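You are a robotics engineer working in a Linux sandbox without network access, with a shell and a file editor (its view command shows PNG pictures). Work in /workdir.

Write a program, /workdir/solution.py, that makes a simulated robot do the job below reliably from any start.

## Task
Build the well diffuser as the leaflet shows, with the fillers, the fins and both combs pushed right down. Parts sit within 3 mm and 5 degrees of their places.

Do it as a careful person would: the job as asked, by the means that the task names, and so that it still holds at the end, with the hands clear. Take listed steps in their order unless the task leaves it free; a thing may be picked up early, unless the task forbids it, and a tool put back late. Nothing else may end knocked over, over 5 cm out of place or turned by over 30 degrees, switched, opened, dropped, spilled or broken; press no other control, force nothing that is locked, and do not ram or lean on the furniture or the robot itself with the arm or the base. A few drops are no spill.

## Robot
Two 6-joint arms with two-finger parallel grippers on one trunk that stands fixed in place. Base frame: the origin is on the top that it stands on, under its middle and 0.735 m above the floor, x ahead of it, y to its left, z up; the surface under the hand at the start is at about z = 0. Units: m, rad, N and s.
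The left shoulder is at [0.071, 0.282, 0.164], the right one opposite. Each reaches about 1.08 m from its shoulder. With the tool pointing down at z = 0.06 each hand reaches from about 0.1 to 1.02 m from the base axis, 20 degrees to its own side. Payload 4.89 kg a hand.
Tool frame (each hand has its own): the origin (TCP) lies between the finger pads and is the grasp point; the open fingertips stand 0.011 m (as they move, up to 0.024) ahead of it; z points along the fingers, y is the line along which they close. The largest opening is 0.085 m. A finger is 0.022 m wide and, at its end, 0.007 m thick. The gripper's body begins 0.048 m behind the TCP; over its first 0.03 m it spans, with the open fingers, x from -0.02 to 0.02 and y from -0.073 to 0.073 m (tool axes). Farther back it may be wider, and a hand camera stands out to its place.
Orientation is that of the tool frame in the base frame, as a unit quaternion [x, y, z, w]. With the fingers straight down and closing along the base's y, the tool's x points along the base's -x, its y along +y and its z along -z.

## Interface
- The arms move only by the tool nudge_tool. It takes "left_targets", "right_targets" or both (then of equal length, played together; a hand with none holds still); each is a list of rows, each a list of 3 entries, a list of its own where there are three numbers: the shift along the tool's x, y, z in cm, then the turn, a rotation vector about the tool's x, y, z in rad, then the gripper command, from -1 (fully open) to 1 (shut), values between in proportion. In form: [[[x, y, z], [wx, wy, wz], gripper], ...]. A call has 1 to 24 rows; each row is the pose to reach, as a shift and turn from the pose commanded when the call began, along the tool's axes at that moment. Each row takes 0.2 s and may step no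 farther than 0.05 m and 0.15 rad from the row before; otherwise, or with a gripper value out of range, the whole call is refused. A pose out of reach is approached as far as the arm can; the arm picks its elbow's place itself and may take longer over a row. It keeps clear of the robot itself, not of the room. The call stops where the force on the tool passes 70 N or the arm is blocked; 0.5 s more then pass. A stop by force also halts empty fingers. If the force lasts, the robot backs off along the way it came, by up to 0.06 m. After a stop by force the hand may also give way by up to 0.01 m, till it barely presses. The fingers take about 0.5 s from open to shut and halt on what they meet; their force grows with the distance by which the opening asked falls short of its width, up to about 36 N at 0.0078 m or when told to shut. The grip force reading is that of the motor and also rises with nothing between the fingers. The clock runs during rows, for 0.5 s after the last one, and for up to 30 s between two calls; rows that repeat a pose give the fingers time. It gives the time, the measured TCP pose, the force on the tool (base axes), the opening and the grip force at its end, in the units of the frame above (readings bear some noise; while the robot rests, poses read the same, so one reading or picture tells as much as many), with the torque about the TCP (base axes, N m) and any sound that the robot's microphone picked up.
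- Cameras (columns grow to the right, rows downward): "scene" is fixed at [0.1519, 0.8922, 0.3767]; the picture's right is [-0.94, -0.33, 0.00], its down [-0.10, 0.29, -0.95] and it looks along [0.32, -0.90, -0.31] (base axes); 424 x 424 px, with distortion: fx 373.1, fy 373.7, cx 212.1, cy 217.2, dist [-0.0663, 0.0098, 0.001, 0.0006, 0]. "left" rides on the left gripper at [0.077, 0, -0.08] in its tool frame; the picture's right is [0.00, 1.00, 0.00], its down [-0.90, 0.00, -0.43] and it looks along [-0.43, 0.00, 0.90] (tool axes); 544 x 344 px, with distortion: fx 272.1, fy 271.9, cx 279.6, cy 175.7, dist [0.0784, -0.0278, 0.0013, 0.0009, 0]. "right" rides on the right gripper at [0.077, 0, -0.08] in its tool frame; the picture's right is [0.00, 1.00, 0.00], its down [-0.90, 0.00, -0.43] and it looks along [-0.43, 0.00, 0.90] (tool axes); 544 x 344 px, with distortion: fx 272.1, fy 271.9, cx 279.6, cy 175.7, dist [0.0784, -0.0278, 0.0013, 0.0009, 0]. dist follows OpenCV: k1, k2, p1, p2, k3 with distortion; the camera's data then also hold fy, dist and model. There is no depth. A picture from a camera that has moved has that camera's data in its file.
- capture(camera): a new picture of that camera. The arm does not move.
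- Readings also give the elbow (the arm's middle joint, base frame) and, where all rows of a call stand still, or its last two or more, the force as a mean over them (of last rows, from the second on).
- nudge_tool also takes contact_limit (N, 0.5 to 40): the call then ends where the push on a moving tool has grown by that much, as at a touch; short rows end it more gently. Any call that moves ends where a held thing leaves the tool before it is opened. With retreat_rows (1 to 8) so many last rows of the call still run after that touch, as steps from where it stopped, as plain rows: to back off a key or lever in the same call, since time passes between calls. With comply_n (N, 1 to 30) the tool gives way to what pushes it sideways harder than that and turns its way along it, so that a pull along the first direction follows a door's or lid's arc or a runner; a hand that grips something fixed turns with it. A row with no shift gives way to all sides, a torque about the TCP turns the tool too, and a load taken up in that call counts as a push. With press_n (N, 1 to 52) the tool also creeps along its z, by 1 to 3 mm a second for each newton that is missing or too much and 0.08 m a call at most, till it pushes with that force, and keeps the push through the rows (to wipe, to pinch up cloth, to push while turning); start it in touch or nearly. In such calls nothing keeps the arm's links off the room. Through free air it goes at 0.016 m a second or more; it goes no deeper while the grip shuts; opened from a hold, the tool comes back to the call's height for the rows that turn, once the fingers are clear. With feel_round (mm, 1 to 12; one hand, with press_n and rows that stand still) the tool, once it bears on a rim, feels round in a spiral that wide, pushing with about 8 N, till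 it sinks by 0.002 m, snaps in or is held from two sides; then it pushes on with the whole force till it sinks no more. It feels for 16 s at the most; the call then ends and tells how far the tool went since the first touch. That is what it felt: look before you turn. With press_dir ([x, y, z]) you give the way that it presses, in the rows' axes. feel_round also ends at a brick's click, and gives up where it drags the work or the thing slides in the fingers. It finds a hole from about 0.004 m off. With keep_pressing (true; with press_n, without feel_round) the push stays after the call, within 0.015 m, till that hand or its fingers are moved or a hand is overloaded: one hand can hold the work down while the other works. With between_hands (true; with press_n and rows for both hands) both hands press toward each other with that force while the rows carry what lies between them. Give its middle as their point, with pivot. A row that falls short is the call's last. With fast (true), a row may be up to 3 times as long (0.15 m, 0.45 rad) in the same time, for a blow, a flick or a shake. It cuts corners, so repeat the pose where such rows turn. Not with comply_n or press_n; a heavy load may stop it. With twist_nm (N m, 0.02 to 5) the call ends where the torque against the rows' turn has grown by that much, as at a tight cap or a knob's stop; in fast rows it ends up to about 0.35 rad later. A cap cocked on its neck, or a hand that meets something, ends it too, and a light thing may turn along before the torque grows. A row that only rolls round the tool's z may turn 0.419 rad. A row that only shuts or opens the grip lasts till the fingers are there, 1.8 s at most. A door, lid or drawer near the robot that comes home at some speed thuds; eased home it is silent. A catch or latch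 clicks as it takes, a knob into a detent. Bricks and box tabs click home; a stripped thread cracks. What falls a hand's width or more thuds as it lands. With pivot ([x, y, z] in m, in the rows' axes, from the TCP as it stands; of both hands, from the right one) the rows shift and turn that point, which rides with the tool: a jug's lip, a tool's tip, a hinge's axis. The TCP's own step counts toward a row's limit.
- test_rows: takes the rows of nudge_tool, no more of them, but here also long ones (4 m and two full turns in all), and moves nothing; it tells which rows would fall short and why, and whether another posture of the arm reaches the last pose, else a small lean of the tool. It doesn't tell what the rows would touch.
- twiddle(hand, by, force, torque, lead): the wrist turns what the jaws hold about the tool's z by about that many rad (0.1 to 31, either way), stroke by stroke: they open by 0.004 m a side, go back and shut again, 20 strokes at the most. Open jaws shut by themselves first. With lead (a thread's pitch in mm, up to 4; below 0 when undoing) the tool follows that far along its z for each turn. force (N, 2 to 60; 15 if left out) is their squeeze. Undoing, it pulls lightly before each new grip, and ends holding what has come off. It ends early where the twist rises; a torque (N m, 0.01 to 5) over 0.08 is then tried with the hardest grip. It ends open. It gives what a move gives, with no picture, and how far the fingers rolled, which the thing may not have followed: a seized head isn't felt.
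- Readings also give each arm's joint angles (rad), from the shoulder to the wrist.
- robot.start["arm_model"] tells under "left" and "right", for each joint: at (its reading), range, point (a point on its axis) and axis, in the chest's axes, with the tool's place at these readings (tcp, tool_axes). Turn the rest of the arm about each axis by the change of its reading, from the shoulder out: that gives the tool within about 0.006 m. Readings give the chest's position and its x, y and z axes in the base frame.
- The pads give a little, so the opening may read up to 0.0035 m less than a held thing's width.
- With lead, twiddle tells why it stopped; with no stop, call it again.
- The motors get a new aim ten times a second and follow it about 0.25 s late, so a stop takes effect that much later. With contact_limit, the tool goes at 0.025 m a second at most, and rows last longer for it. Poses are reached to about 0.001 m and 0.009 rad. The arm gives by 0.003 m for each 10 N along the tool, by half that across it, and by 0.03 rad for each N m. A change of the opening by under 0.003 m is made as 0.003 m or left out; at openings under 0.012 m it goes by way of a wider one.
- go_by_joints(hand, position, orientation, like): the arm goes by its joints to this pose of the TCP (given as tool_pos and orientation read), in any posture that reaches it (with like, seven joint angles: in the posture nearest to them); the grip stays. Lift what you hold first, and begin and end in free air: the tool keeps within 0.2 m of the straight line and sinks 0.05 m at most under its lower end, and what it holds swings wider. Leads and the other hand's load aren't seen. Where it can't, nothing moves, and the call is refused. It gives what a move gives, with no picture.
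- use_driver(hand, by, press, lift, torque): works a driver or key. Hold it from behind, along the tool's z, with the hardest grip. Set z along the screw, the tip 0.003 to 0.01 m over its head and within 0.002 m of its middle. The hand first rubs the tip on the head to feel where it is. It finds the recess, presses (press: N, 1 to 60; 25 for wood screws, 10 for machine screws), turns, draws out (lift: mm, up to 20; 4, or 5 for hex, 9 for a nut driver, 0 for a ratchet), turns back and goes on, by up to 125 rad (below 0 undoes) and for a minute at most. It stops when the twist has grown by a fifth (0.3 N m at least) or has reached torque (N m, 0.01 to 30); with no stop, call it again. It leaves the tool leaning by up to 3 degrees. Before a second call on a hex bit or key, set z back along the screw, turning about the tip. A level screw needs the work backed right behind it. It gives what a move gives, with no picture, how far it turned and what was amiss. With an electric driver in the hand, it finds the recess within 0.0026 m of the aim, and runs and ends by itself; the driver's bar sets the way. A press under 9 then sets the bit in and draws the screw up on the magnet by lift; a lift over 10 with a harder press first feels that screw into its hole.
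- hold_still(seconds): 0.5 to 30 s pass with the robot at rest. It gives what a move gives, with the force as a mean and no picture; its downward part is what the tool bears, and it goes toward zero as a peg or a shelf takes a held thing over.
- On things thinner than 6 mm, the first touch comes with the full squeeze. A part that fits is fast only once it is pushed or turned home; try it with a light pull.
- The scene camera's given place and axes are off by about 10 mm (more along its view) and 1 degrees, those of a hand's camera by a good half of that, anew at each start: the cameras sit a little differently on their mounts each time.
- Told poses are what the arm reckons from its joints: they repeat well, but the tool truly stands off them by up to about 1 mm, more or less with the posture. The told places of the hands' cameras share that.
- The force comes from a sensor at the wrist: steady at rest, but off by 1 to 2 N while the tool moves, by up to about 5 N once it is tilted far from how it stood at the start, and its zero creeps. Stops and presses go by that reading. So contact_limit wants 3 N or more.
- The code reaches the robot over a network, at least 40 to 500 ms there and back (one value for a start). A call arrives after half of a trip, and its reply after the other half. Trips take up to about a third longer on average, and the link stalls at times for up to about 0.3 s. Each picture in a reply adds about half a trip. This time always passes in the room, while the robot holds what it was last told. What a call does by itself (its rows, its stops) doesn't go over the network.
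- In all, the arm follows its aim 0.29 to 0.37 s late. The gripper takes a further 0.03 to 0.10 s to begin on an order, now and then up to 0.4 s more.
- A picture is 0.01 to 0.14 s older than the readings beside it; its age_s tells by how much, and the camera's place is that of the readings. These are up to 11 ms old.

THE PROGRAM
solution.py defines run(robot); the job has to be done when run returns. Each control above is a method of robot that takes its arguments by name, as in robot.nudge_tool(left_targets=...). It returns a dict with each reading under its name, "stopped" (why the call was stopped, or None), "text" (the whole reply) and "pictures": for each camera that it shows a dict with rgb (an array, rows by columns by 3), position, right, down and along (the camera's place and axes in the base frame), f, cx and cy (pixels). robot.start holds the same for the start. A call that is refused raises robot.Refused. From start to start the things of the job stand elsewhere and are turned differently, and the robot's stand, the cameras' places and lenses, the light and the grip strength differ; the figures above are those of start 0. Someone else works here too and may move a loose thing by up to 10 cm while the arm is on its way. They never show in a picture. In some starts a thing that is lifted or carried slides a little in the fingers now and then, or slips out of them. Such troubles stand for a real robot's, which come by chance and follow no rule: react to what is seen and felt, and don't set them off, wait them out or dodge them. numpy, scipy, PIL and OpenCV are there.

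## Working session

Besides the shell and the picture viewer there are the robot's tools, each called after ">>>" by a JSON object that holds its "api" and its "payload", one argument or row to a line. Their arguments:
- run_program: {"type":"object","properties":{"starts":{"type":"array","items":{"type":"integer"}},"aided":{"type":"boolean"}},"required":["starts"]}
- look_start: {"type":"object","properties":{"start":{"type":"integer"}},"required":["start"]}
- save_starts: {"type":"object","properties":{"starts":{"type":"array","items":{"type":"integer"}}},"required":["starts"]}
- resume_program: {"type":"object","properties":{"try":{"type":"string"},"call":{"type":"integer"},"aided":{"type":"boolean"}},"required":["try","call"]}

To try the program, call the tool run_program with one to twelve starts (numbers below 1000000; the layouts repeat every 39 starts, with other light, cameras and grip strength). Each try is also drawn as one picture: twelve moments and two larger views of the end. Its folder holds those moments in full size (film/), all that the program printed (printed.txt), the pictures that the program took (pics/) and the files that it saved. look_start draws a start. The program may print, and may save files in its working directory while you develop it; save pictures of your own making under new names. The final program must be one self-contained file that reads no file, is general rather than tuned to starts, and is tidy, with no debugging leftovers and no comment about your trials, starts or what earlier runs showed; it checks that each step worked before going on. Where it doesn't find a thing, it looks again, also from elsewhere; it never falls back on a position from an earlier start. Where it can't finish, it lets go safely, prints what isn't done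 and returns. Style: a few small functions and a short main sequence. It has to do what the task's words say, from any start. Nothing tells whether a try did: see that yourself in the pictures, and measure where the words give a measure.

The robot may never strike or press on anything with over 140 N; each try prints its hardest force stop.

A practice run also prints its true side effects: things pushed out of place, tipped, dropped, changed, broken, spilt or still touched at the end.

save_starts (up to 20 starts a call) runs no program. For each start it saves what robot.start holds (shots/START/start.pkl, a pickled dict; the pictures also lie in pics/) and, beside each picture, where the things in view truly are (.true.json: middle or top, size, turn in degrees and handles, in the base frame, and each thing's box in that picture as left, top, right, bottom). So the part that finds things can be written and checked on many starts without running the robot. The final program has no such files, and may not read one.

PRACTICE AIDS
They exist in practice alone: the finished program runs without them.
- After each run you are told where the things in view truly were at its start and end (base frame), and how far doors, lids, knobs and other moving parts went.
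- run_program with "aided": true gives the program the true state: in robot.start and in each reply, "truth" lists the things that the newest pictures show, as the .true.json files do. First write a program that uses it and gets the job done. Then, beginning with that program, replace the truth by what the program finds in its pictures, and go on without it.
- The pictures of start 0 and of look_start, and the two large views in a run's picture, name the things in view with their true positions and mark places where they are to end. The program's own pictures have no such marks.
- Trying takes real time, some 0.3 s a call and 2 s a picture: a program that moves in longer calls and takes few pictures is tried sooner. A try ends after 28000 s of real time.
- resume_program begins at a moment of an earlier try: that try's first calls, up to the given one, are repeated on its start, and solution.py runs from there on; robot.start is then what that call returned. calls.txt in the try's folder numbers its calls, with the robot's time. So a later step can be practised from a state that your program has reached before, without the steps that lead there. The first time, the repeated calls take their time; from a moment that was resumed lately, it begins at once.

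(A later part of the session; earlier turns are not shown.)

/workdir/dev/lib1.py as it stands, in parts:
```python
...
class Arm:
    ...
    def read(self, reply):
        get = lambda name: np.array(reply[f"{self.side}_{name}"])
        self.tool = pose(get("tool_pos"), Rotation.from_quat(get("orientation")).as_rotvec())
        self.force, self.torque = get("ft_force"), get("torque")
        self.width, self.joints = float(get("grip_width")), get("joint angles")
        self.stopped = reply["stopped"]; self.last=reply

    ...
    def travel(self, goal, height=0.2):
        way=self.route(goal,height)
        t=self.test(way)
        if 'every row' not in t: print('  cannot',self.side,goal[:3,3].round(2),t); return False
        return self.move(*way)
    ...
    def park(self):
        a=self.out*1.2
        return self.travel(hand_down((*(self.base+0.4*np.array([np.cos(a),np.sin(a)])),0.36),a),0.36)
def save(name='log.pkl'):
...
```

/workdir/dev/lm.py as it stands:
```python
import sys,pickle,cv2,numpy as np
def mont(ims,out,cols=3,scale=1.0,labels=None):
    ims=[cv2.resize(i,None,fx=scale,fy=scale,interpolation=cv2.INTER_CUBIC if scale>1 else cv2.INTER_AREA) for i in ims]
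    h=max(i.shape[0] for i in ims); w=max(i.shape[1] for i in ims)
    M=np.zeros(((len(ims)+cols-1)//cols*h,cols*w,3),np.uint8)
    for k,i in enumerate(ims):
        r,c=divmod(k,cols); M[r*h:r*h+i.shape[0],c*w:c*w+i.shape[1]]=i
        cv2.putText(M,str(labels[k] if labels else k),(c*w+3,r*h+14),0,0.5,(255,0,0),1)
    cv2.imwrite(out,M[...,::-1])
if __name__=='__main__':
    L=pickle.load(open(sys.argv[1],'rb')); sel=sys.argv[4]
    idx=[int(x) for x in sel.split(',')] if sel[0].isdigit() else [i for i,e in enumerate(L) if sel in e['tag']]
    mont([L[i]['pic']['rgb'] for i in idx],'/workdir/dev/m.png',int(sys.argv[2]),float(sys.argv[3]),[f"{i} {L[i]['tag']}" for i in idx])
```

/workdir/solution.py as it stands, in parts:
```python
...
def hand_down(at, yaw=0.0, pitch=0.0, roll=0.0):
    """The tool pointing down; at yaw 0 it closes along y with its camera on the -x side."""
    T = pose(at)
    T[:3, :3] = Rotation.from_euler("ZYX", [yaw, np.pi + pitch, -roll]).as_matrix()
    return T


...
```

>>> {"api": "run_program", "payload": {
  "starts": [4,10,19],
  "aided": true
}}

```text
start 4: the program ran to its end; ended at 111 s after 134 calls; force stops 0; side effects: none; picture: runs/010_start4/film.png
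truly, at the start (base frame, m): grooved backboard middle [0.214, 0.017, 0.016], turned -168.0 degrees; low well filler middle [0.099, -0.13, 0.012], turned -85.0 degrees; middling well filler middle [0.012, -0.281, 0.018], turned 101.0 degrees; middling well filler middle [0.347, -0.198, 0.018], turned 72.0 degrees; high well filler middle [0.316, -0.318, 0.024], turned -97.0 degrees; plywood fin middle [0.332, 0.414, 0.045], turned -4.0 degrees; plywood fin middle [0.33, 0.386, 0.045], turned -4.0 degrees; plywood fin middle [0.328, 0.358, 0.045], turned -4.0 degrees; plywood fin middle [0.326, 0.331, 0.045], turned -4.0 degrees; plywood fin middle [0.324, 0.303, 0.045], turned -4.0 degrees; plywood fin middle [0.322, 0.275, 0.045], turned -4.0 degrees; plywood fin middle [0.32, 0.247, 0.045], turned -4.0 degrees; plywood fin middle [0.318, 0.219, 0.045], turned -4.0 degrees; walnut comb middle [0.364, -0.398, 0.04], turned -13.0 degrees; walnut comb middle [0.356, -0.433, 0.04], turned -13.0 degrees; leaflet middle [0.55, -0.078, 0.133], turned -98.0 degrees
truly, at the end (base frame, m): grooved backboard middle [0.214, 0.017, 0.016], turned -168.0 degrees; low well filler middle [0.099, -0.13, 0.012], turned -85.0 degrees; low well filler middle [0.215, -0.246, 0.012], turned 77.0 degrees; middling well filler middle [0.012, -0.281, 0.018], turned 101.0 degrees; middling well filler middle [0.347, -0.198, 0.018], turned 72.0 degrees; plywood fin middle [0.332, 0.414, 0.045], turned -4.0 degrees; plywood fin middle [0.33, 0.386, 0.045], turned -4.0 degrees; plywood fin middle [0.328, 0.358, 0.045], turned -4.0 degrees; plywood fin middle [0.326, 0.331, 0.045], turned -4.0 degrees; plywood fin middle [0.324, 0.303, 0.045], turned -4.0 degrees; plywood fin middle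 [0.322, 0.275, 0.045], turned -4.0 degrees; plywood fin middle [0.32, 0.247, 0.045], turned -4.0 degrees; plywood fin middle [0.318, 0.219, 0.045], turned -4.0 degrees; walnut comb middle [0.364, -0.398, 0.04], turned -13.0 degrees; walnut comb middle [0.356, -0.433, 0.04], turned -13.0 degrees; maple sample middle [0.24, -0.794, 0.008], turned -101.0 degrees
low well filler [ 0.099 -0.13   0.012] -85.0 r 0.293
    right  0:OK -0.25:OK 0.25:OK -0.5:OK 0.5:OK -0.75:OK 0.75:OK | 0:p -0.25:p 0.25:p -0.5:p 0.5:p -0.75:p 0.75:p |
middling well filler [ 0.012 -0.281  0.018] 101.0 r 0.147
    right  0:- -0.25:- 0.25:- -0.5:- 0.5:p -0.75:- 0.75:- | 0:- -0.25:- 0.25:- -0.5:p 0.5:- -0.75:- 0.75:- |
    left  0:- -0.25:- 0.25:- -0.5:- 0.5:p -0.75:- 0.75:p | 0:- -0.25:- 0.25:- -0.5:OK 0.5:- -0.75:p 0.75:- |
low well filler [ 0.215 -0.246  0.012] 77.0 r 0.233
    right  0:- -0.25:p 0.25:p -0.5:p 0.5:p -0.75:p 0.75:p | 0:- -0.25:p 0.25:OK -0.5:p 0.5:OK -0.75:p 0.75:OK |
    left  0:p -0.25:p 0.25:p -0.5:p 0.5:p -0.75:p 0.75:p | 0:p -0.25:OK 0.25:OK -0.5:OK 0.5:OK -0.75:OK 0.75:OK |

start 10: the program ran to its end; ended at 87 s after 155 calls; force stops 0; side effects: none; picture: runs/010_start10/film.png
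truly, at the start (base frame, m): grooved backboard middle [0.307, -0.15, 0.016], turned 176.0 degrees; low well filler middle [0.234, -0.349, 0.012], turned -91.0 degrees; low well filler middle [0.275, -0.398, 0.012], turned -85.0 degrees; middling well filler middle [0.229, -0.476, 0.018], turned -68.0 degrees; middling well filler middle [0.262, -0.287, 0.018], turned 84.0 degrees; high well filler middle [0.458, -0.47, 0.024], turned 105.0 degrees; plywood fin middle [0.402, 0.252, 0.045], turned 10.0 degrees; plywood fin middle [0.407, 0.224, 0.045], turned 10.0 degrees; plywood fin middle [0.412, 0.197, 0.045], turned 10.0 degrees; plywood fin middle [0.417, 0.169, 0.045], turned 10.0 degrees; plywood fin middle [0.421, 0.142, 0.045], turned 10.0 degrees; plywood fin middle [0.426, 0.114, 0.045], turned 10.0 degrees; plywood fin middle [0.431, 0.087, 0.045], turned 10.0 degrees; plywood fin middle [0.436, 0.059, 0.045], turned 10.0 degrees; walnut comb middle [0.204, -0.572, 0.04], turned 18.0 degrees; walnut comb middle [0.215, -0.606, 0.04], turned 18.0 degrees
truly, at the end (base frame, m): grooved backboard middle [0.307, -0.15, 0.016], turned 176.0 degrees; low well filler middle [0.234, -0.349, 0.012], turned -91.0 degrees; low well filler middle [0.275, -0.398, 0.012], turned -85.0 degrees; middling well filler middle [0.229, -0.476, 0.018], turned -68.0 degrees; middling well filler middle [0.262, -0.287, 0.018], turned 84.0 degrees; high well filler middle [0.458, -0.47, 0.024], turned 105.0 degrees; plywood fin middle [0.402, 0.252, 0.045], turned 10.0 degrees; plywood fin middle [0.407, 0.224, 0.045], turned 10.0 degrees; plywood fin middle [0.412, 0.197, 0.045], turned 10.0 degrees; plywood fin middle [0.417, 0.169, 0.045], turned 10.0 degrees;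 plywood fin middle [0.421, 0.142, 0.045], turned 10.0 degrees; plywood fin middle [0.426, 0.114, 0.045], turned 10.0 degrees; plywood fin middle [0.431, 0.087, 0.045], turned 10.0 degrees; walnut comb middle [0.204, -0.572, 0.04], turned 18.0 degrees; walnut comb middle [0.215, -0.606, 0.04], turned 18.0 degrees; leaflet middle [0.617, -0.196, 0.133], turned -97.0 degrees
arm reaches the last pose)
  cannot left [0.2  0.79 0.36] left hand would fall short: row 1, 2, 3, 9 (row 1: the arm would meet the other arm; short by 0.173 m and 0.0 rad; another posture of the arm reaches the last pose)
  cannot right [ 0.34 -0.11  0.19] right hand would fall short: row 2, 3, 4, 5, 6, 7, 8 (row 2: the arm would meet the other arm; short by 0.099 m and 0.244 rad; no clear posture reaches the last pose from here; it does with the tool turned by [-0.017, 0.262, -0.052] rad about the base axes)
  cannot right [ 0.28 -0.11  0.14] right hand would fall short: row 2, 3, 4, 5, 6, 7, 8, 9 (row 2: the arm would meet the other arm; short by 0.094 m and 0.332 rad; no clear posture reaches the last pose from here)
  cannot right [ 0.3  -0.15  0.15] right hand would fall short: row 2, 3, 4, 5, 6, 7, 8 (row 2: the arm would meet the other arm; short by 0.106 m and 0.244 rad; no clear posture reaches the last pose from here; it does with the tool turned by [-0.035, 0.524, 0.052] rad about the base axes)
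  cannot right [ 0.35 -0.17  0.14] right hand would fall short: row 2, 3, 4, 5, 6, 7, 8 (row 2: the arm would meet the other arm; short by 0.063 m and 0.087 rad; another posture of the arm reaches the last pose)
  cannot right [ 0.2  -0.55  0.18] right hand would fall short: row 3, 4, 5, 6, 7, 8, 9 (row 3: the arm would meet the other arm; short by 0.007 m and 0.087 rad; no clear posture reaches the last pose from here; it does with the tool turned by [0.122, 0.227, -0.035] rad about the base axes)
  cannot right [ 0.22 -0.63  0.18] right hand would fall short: row 2, 3, 4 (row 2: the arm would meet the other arm; short by 0.038 m and 0.035 rad; no clear posture reaches the last pose from here; it does with the tool turned by [0.244, 0.087, 0.0] rad about the base axes)
  cannot right [ 0.21 -0.59  0.15] right hand would fall short: row 2, 3, 4, 5, 6 (row 2: the arm would meet the other arm; short by 0.009 m and 0.052 rad; no clear posture reaches the last pose from here; it does with the tool turned by [-0.471, 0.244, 0.0] rad about the base axes)
  cannot right [ 0.28 -0.4   0.12] right hand would fall short: row 2, 3, 4, 5, 6 (row 2: the arm would meet the other arm; short by 0.066 m and 0.192 rad; another posture of the arm reaches the last pose)
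  cannot right [ 0.46 -0.47  0.12] right hand would fall short: row 2, 3, 4, 5, 6 (row 2: the arm would meet the other arm; short by 0.055 m and 0.175 rad; another posture of the arm reaches the last pose)

start 19: the program ran to its end; ended at 71 s after 92 calls; force stops 0; side effects: none; picture: runs/010_start19/film.png
truly, at the start (base frame, m): grooved backboard middle [0.344, -0.523, 0.016], turned 90.0 degrees; low well filler middle [0.087, -0.595, 0.012], turned -90.0 degrees; low well filler middle [0.137, -0.697, 0.012], turned -131.0 degrees; middling well filler middle [0.076, -0.807, 0.018], turned -90.0 degrees; middling well filler middle [0.33, -0.761, 0.018], turned -107.0 degrees; high well filler middle [0.349, -0.825, 0.024], turned -82.0 degrees; plywood fin middle [0.247, -0.091, 0.045], turned 0.0 degrees; plywood fin middle [0.247, -0.119, 0.045], turned 0.0 degrees; plywood fin middle [0.247, -0.147, 0.045], turned 0.0 degrees; plywood fin middle [0.247, -0.175, 0.045], turned 0.0 degrees; plywood fin middle [0.246, -0.203, 0.045], turned 0.0 degrees; plywood fin middle [0.246, -0.231, 0.045], turned 0.0 degrees; plywood fin middle [0.246, -0.259, 0.045], turned 0.0 degrees; plywood fin middle [0.246, -0.287, 0.045], turned 0.0 degrees; walnut comb middle [0.109, -0.905, 0.04], turned -7.0 degrees; walnut comb middle [0.105, -0.941, 0.04], turned -7.0 degrees
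truly, at the end (base frame, m): grooved backboard middle [0.344, -0.523, 0.016], turned 90.0 degrees; low well filler middle [0.137, -0.697, 0.012], turned -131.0 degrees; middling well filler middle [0.076, -0.807, 0.018], turned -90.0 degrees; middling well filler middle [0.33, -0.761, 0.018], turned -107.0 degrees; high well filler middle [0.349, -0.825, 0.024], turned -82.0 degrees; plywood fin middle [0.247, -0.091, 0.045], turned 0.0 degrees; plywood fin middle [0.247, -0.119, 0.045], turned 0.0 degrees; plywood fin middle [0.247, -0.147, 0.045], turned 0.0 degrees; plywood fin middle [0.247, -0.175, 0.045], turned 0.0 degrees; plywood fin middle [0.246, -0.203, 0.045], turned 0.0 degrees; plywood fin middle [0.246, -0.231, 0.045], turned 0.0 degrees; plywood fin middle [0.246, -0.259, 0.045], turned 0.0 degrees; plywood fin middle [0.246, -0.287, 0.045], turned 0.0 degrees; walnut comb middle [0.109, -0.905, 0.04], turned -7.0 degrees; walnut comb middle [0.105, -0.941, 0.04], turned -7.0 degrees; slotted comb holder middle [0.107, -0.923, 0.013], turned -97.0 degrees
low well filler [ 0.087 -0.595  0.012] -90.0 r 0.177
    right  0:- -0.25:- 0.25:p -0.5:- 0.5:- -0.75:- 0.75:OK | 0:- -0.25:p 0.25:- -0.5:- 0.5:- -0.75:OK 0.75:- |
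    left  0:- -0.25:- 0.25:- -0.5:- 0.5:- -0.75:- 0.75:- | 0:- -0.25:- 0.25:- -0.5:- 0.5:- -0.75:- 0.75:- |
middling well filler [ 0.076 -0.807  0.018] -90.0 r 0.387
    right  0:OK -0.25:OK 0.25:OK -0.5:OK 0.5:OK -0.75:OK 0.75:OK | 0:OK -0.25:OK 0.25:OK -0.5:OK 0.5:OK -0.75:OK 0.75:OK |
  cannot right [ 0.11 -0.88  0.18] right hand would fall short: row 8, 9 (row 8: joint 6 at its end (1 is at the shoulder); short by 0.002 m and 0.122 rad; another posture of the arm reaches the last pose)
```

```bash
cd /workdir; cut -c1-250 runs/010_start10/printed.txt | head -22; python3 - <<'E'
import pickle,sys
sys.path.insert(0,'dev')
from lm import mont
ims=[];lab=[]
for s in (4,10,19):
    for e in pickle.load(open(f'runs/010_start{s}/log.pkl','rb')):
        if e['tag']=='survey': ims.append(e['pic']['rgb']); lab.append(f"{s} {e['side']}")
mont(ims,'dev/m.png',4,0.9,lab)
E
```

```text
low well filler [ 0.234 -0.349  0.012] -91.0 r 0.188
    right  0:- -0.25:- 0.25:- -0.5:- 0.5:OK -0.75:- 0.75:OK | 0:- -0.25:OK 0.25:- -0.5:OK 0.5:- -0.75:OK 0.75:- |
    left  0:- -0.25:- 0.25:- -0.5:- 0.5:- -0.75:- 0.75:- | 0:- -0.25:- 0.25:- -0.5:- 0.5:- -0.75:p 0.75:- |
low well filler [ 0.275 -0.398  0.012] -85.0 r 0.216
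    right  0:- -0.25:- 0.25:OK -0.5:- 0.5:OK -0.75:- 0.75:OK | 0:- -0.25:OK 0.25:- -0.5:OK 0.5:- -0.75:OK 0.75:- |
    left  0:- -0.25:- 0.25:- -0.5:- 0.5:- -0.75:- 0.75:p | 0:- -0.25:- 0.25:- -0.5:p 0.5:- -0.75:p 0.75:- |
middling well filler [ 0.229 -0.476  0.018] -68.0 r 0.178
    right  0:- -0.25:- 0.25:- -0.5:- 0.5:OK -0.75:- 0.75:OK | 0:- -0.25:- 0.25:- -0.5:OK 0.5:- -0.75:OK 0.75:- |
    left  0:- -0.25:- 0.25:- -0.5:- 0.5:- -0.75:- 0.75:- | 0:- -0.25:- 0.25:- -0.5:- 0.5:- -0.75:- 0.75:- |
middling well filler [ 0.262 -0.287  0.018] 84.0 r 0.242
    right  0:- -0.25:p 0.25:p -0.5:p 0.5:- -0.75:- 0.75:- | 0:- -0.25:p 0.25:OK -0.5:- 0.5:OK -0.75:- 0.75:OK |
    left  0:p -0.25:p 0.25:- -0.5:p 0.5:p -0.75:p 0.75:p | 0:p -0.25:- 0.25:OK -0.5:p 0.5:OK -0.75:p 0.75:OK |
  cannot left [0.46 0.16 0.19] left hand would fall short: row 1, 2 (row 1: the arm would meet the other arm; short by 0.013 m and 0.0 rad; another posture of the arm reaches the last pose)
  cannot left [0.4  0.25 0.15] left hand would fall short: row 1 (row 1: the arm would meet the other arm; short by 0.013 m and 0.0 rad; another posture of the arm reaches the last pose)
  cannot left [0.2  0.79 0.36] left hand would fall short: row 1, 2, 3, 9 (row 1: the arm would meet the other arm; short by 0.173 m and 0.0 rad; another posture of the arm reaches the last pose)
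  cannot right [ 0.34 -0.11  0.19] right hand would fall short: row 2, 3, 4, 5, 6, 7, 8 (row 2: the arm would meet the other arm; short by 0.099 m and 0.244 rad; no clear posture reaches the last pose from here; it does with the tool turned by [-0.01
  cannot right [ 0.28 -0.11  0.14] right hand would fall short: row 2, 3, 4, 5, 6, 7, 8, 9 (row 2: the arm would meet the other arm; short by 0.094 m and 0.332 rad; no clear posture reaches the last pose from here)
  cannot right [ 0.3  -0.15  0.15] right hand would fall short: row 2, 3, 4, 5, 6, 7, 8 (row 2: the arm would meet the other arm; short by 0.106 m and 0.244 rad; no clear posture reaches the last pose from here; it does with the tool turned by [-0.03
  cannot right [ 0.35 -0.17  0.14] right hand would fall short: row 2, 3, 4, 5, 6, 7, 8 (row 2: the arm would meet the other arm; short by 0.063 m and 0.087 rad; another posture of the arm reaches the last pose)
  cannot right [ 0.2  -0.55  0.18] right hand would fall short: row 3, 4, 5, 6, 7, 8, 9 (row 3: the arm would meet the other arm; short by 0.007 m and 0.087 rad; no clear posture reaches the last pose from here; it does with the tool turned by [0.122
  cannot right [ 0.22 -0.63  0.18] right hand would fall short: row 2, 3, 4 (row 2: the arm would meet the other arm; short by 0.038 m and 0.035 rad; no clear posture reaches the last pose from here; it does with the tool turned by [0.244, 0.087, 0.0
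  cannot right [ 0.21 -0.59  0.15] right hand would fall short: row 2, 3, 4, 5, 6 (row 2: the arm would meet the other arm; short by 0.009 m and 0.052 rad; no clear posture reaches the last pose from here; it does with the tool turned by [-0.471, 0.2
```

View /workdir/dev/m.png

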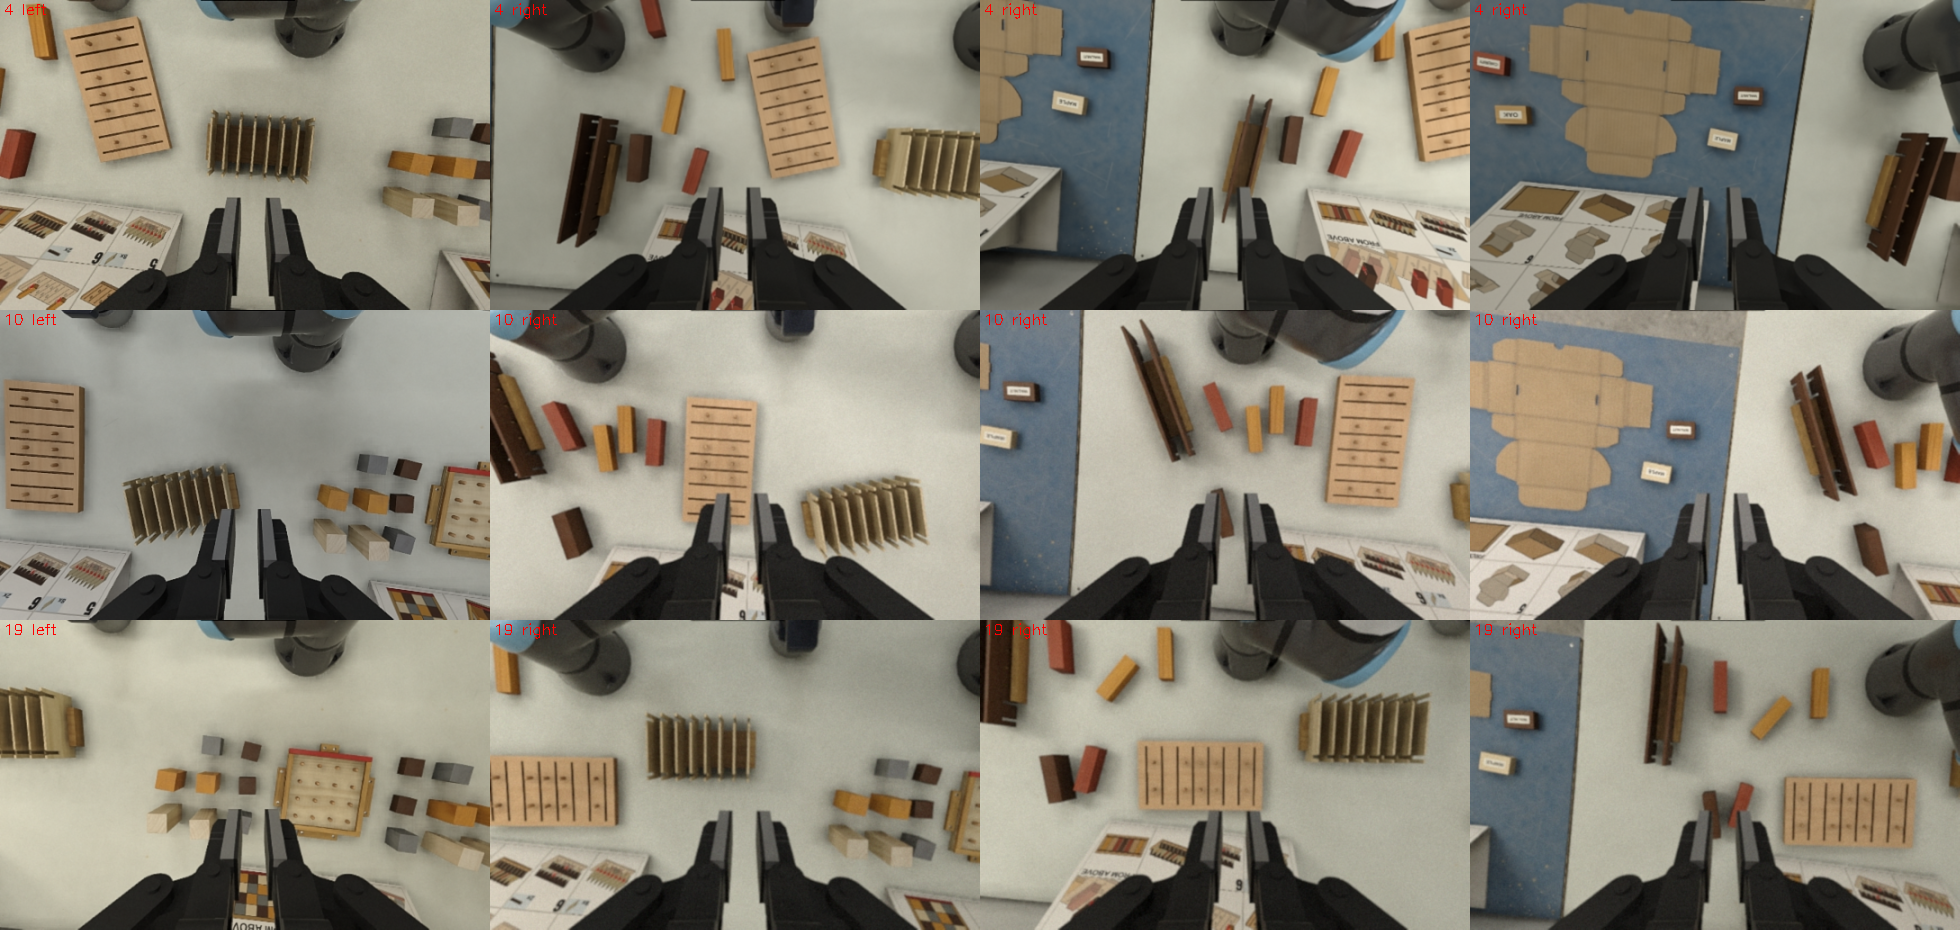

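```bash
cd /workdir; python3 - <<'E'
s=open('solution.py').read()
old="""        a=self.out*1.2
        return self.travel(hand_down((*(self.base+0.4*np.array([np.cos(a),np.sin(a)])),0.36),a),0.36)"""
new="""        a=self.out*1.6
        return self.travel(hand_down((*(self.base+0.6*np.array([np.cos(a),np.sin(a)])),0.36),a),0.36)"""
assert old in s
s=s.replace(old,new).replace("print('  cannot',self.side,goal[:3,3].round(2),t)","print('  cannot',self.side,goal[:3,3].round(2),t[29:110])")
open('solution.py','w').write(s)
l=open('dev/lib1.py').read().replace(old,new); open('dev/lib1.py','w').write(l)
E
```

```text
(no output)
```

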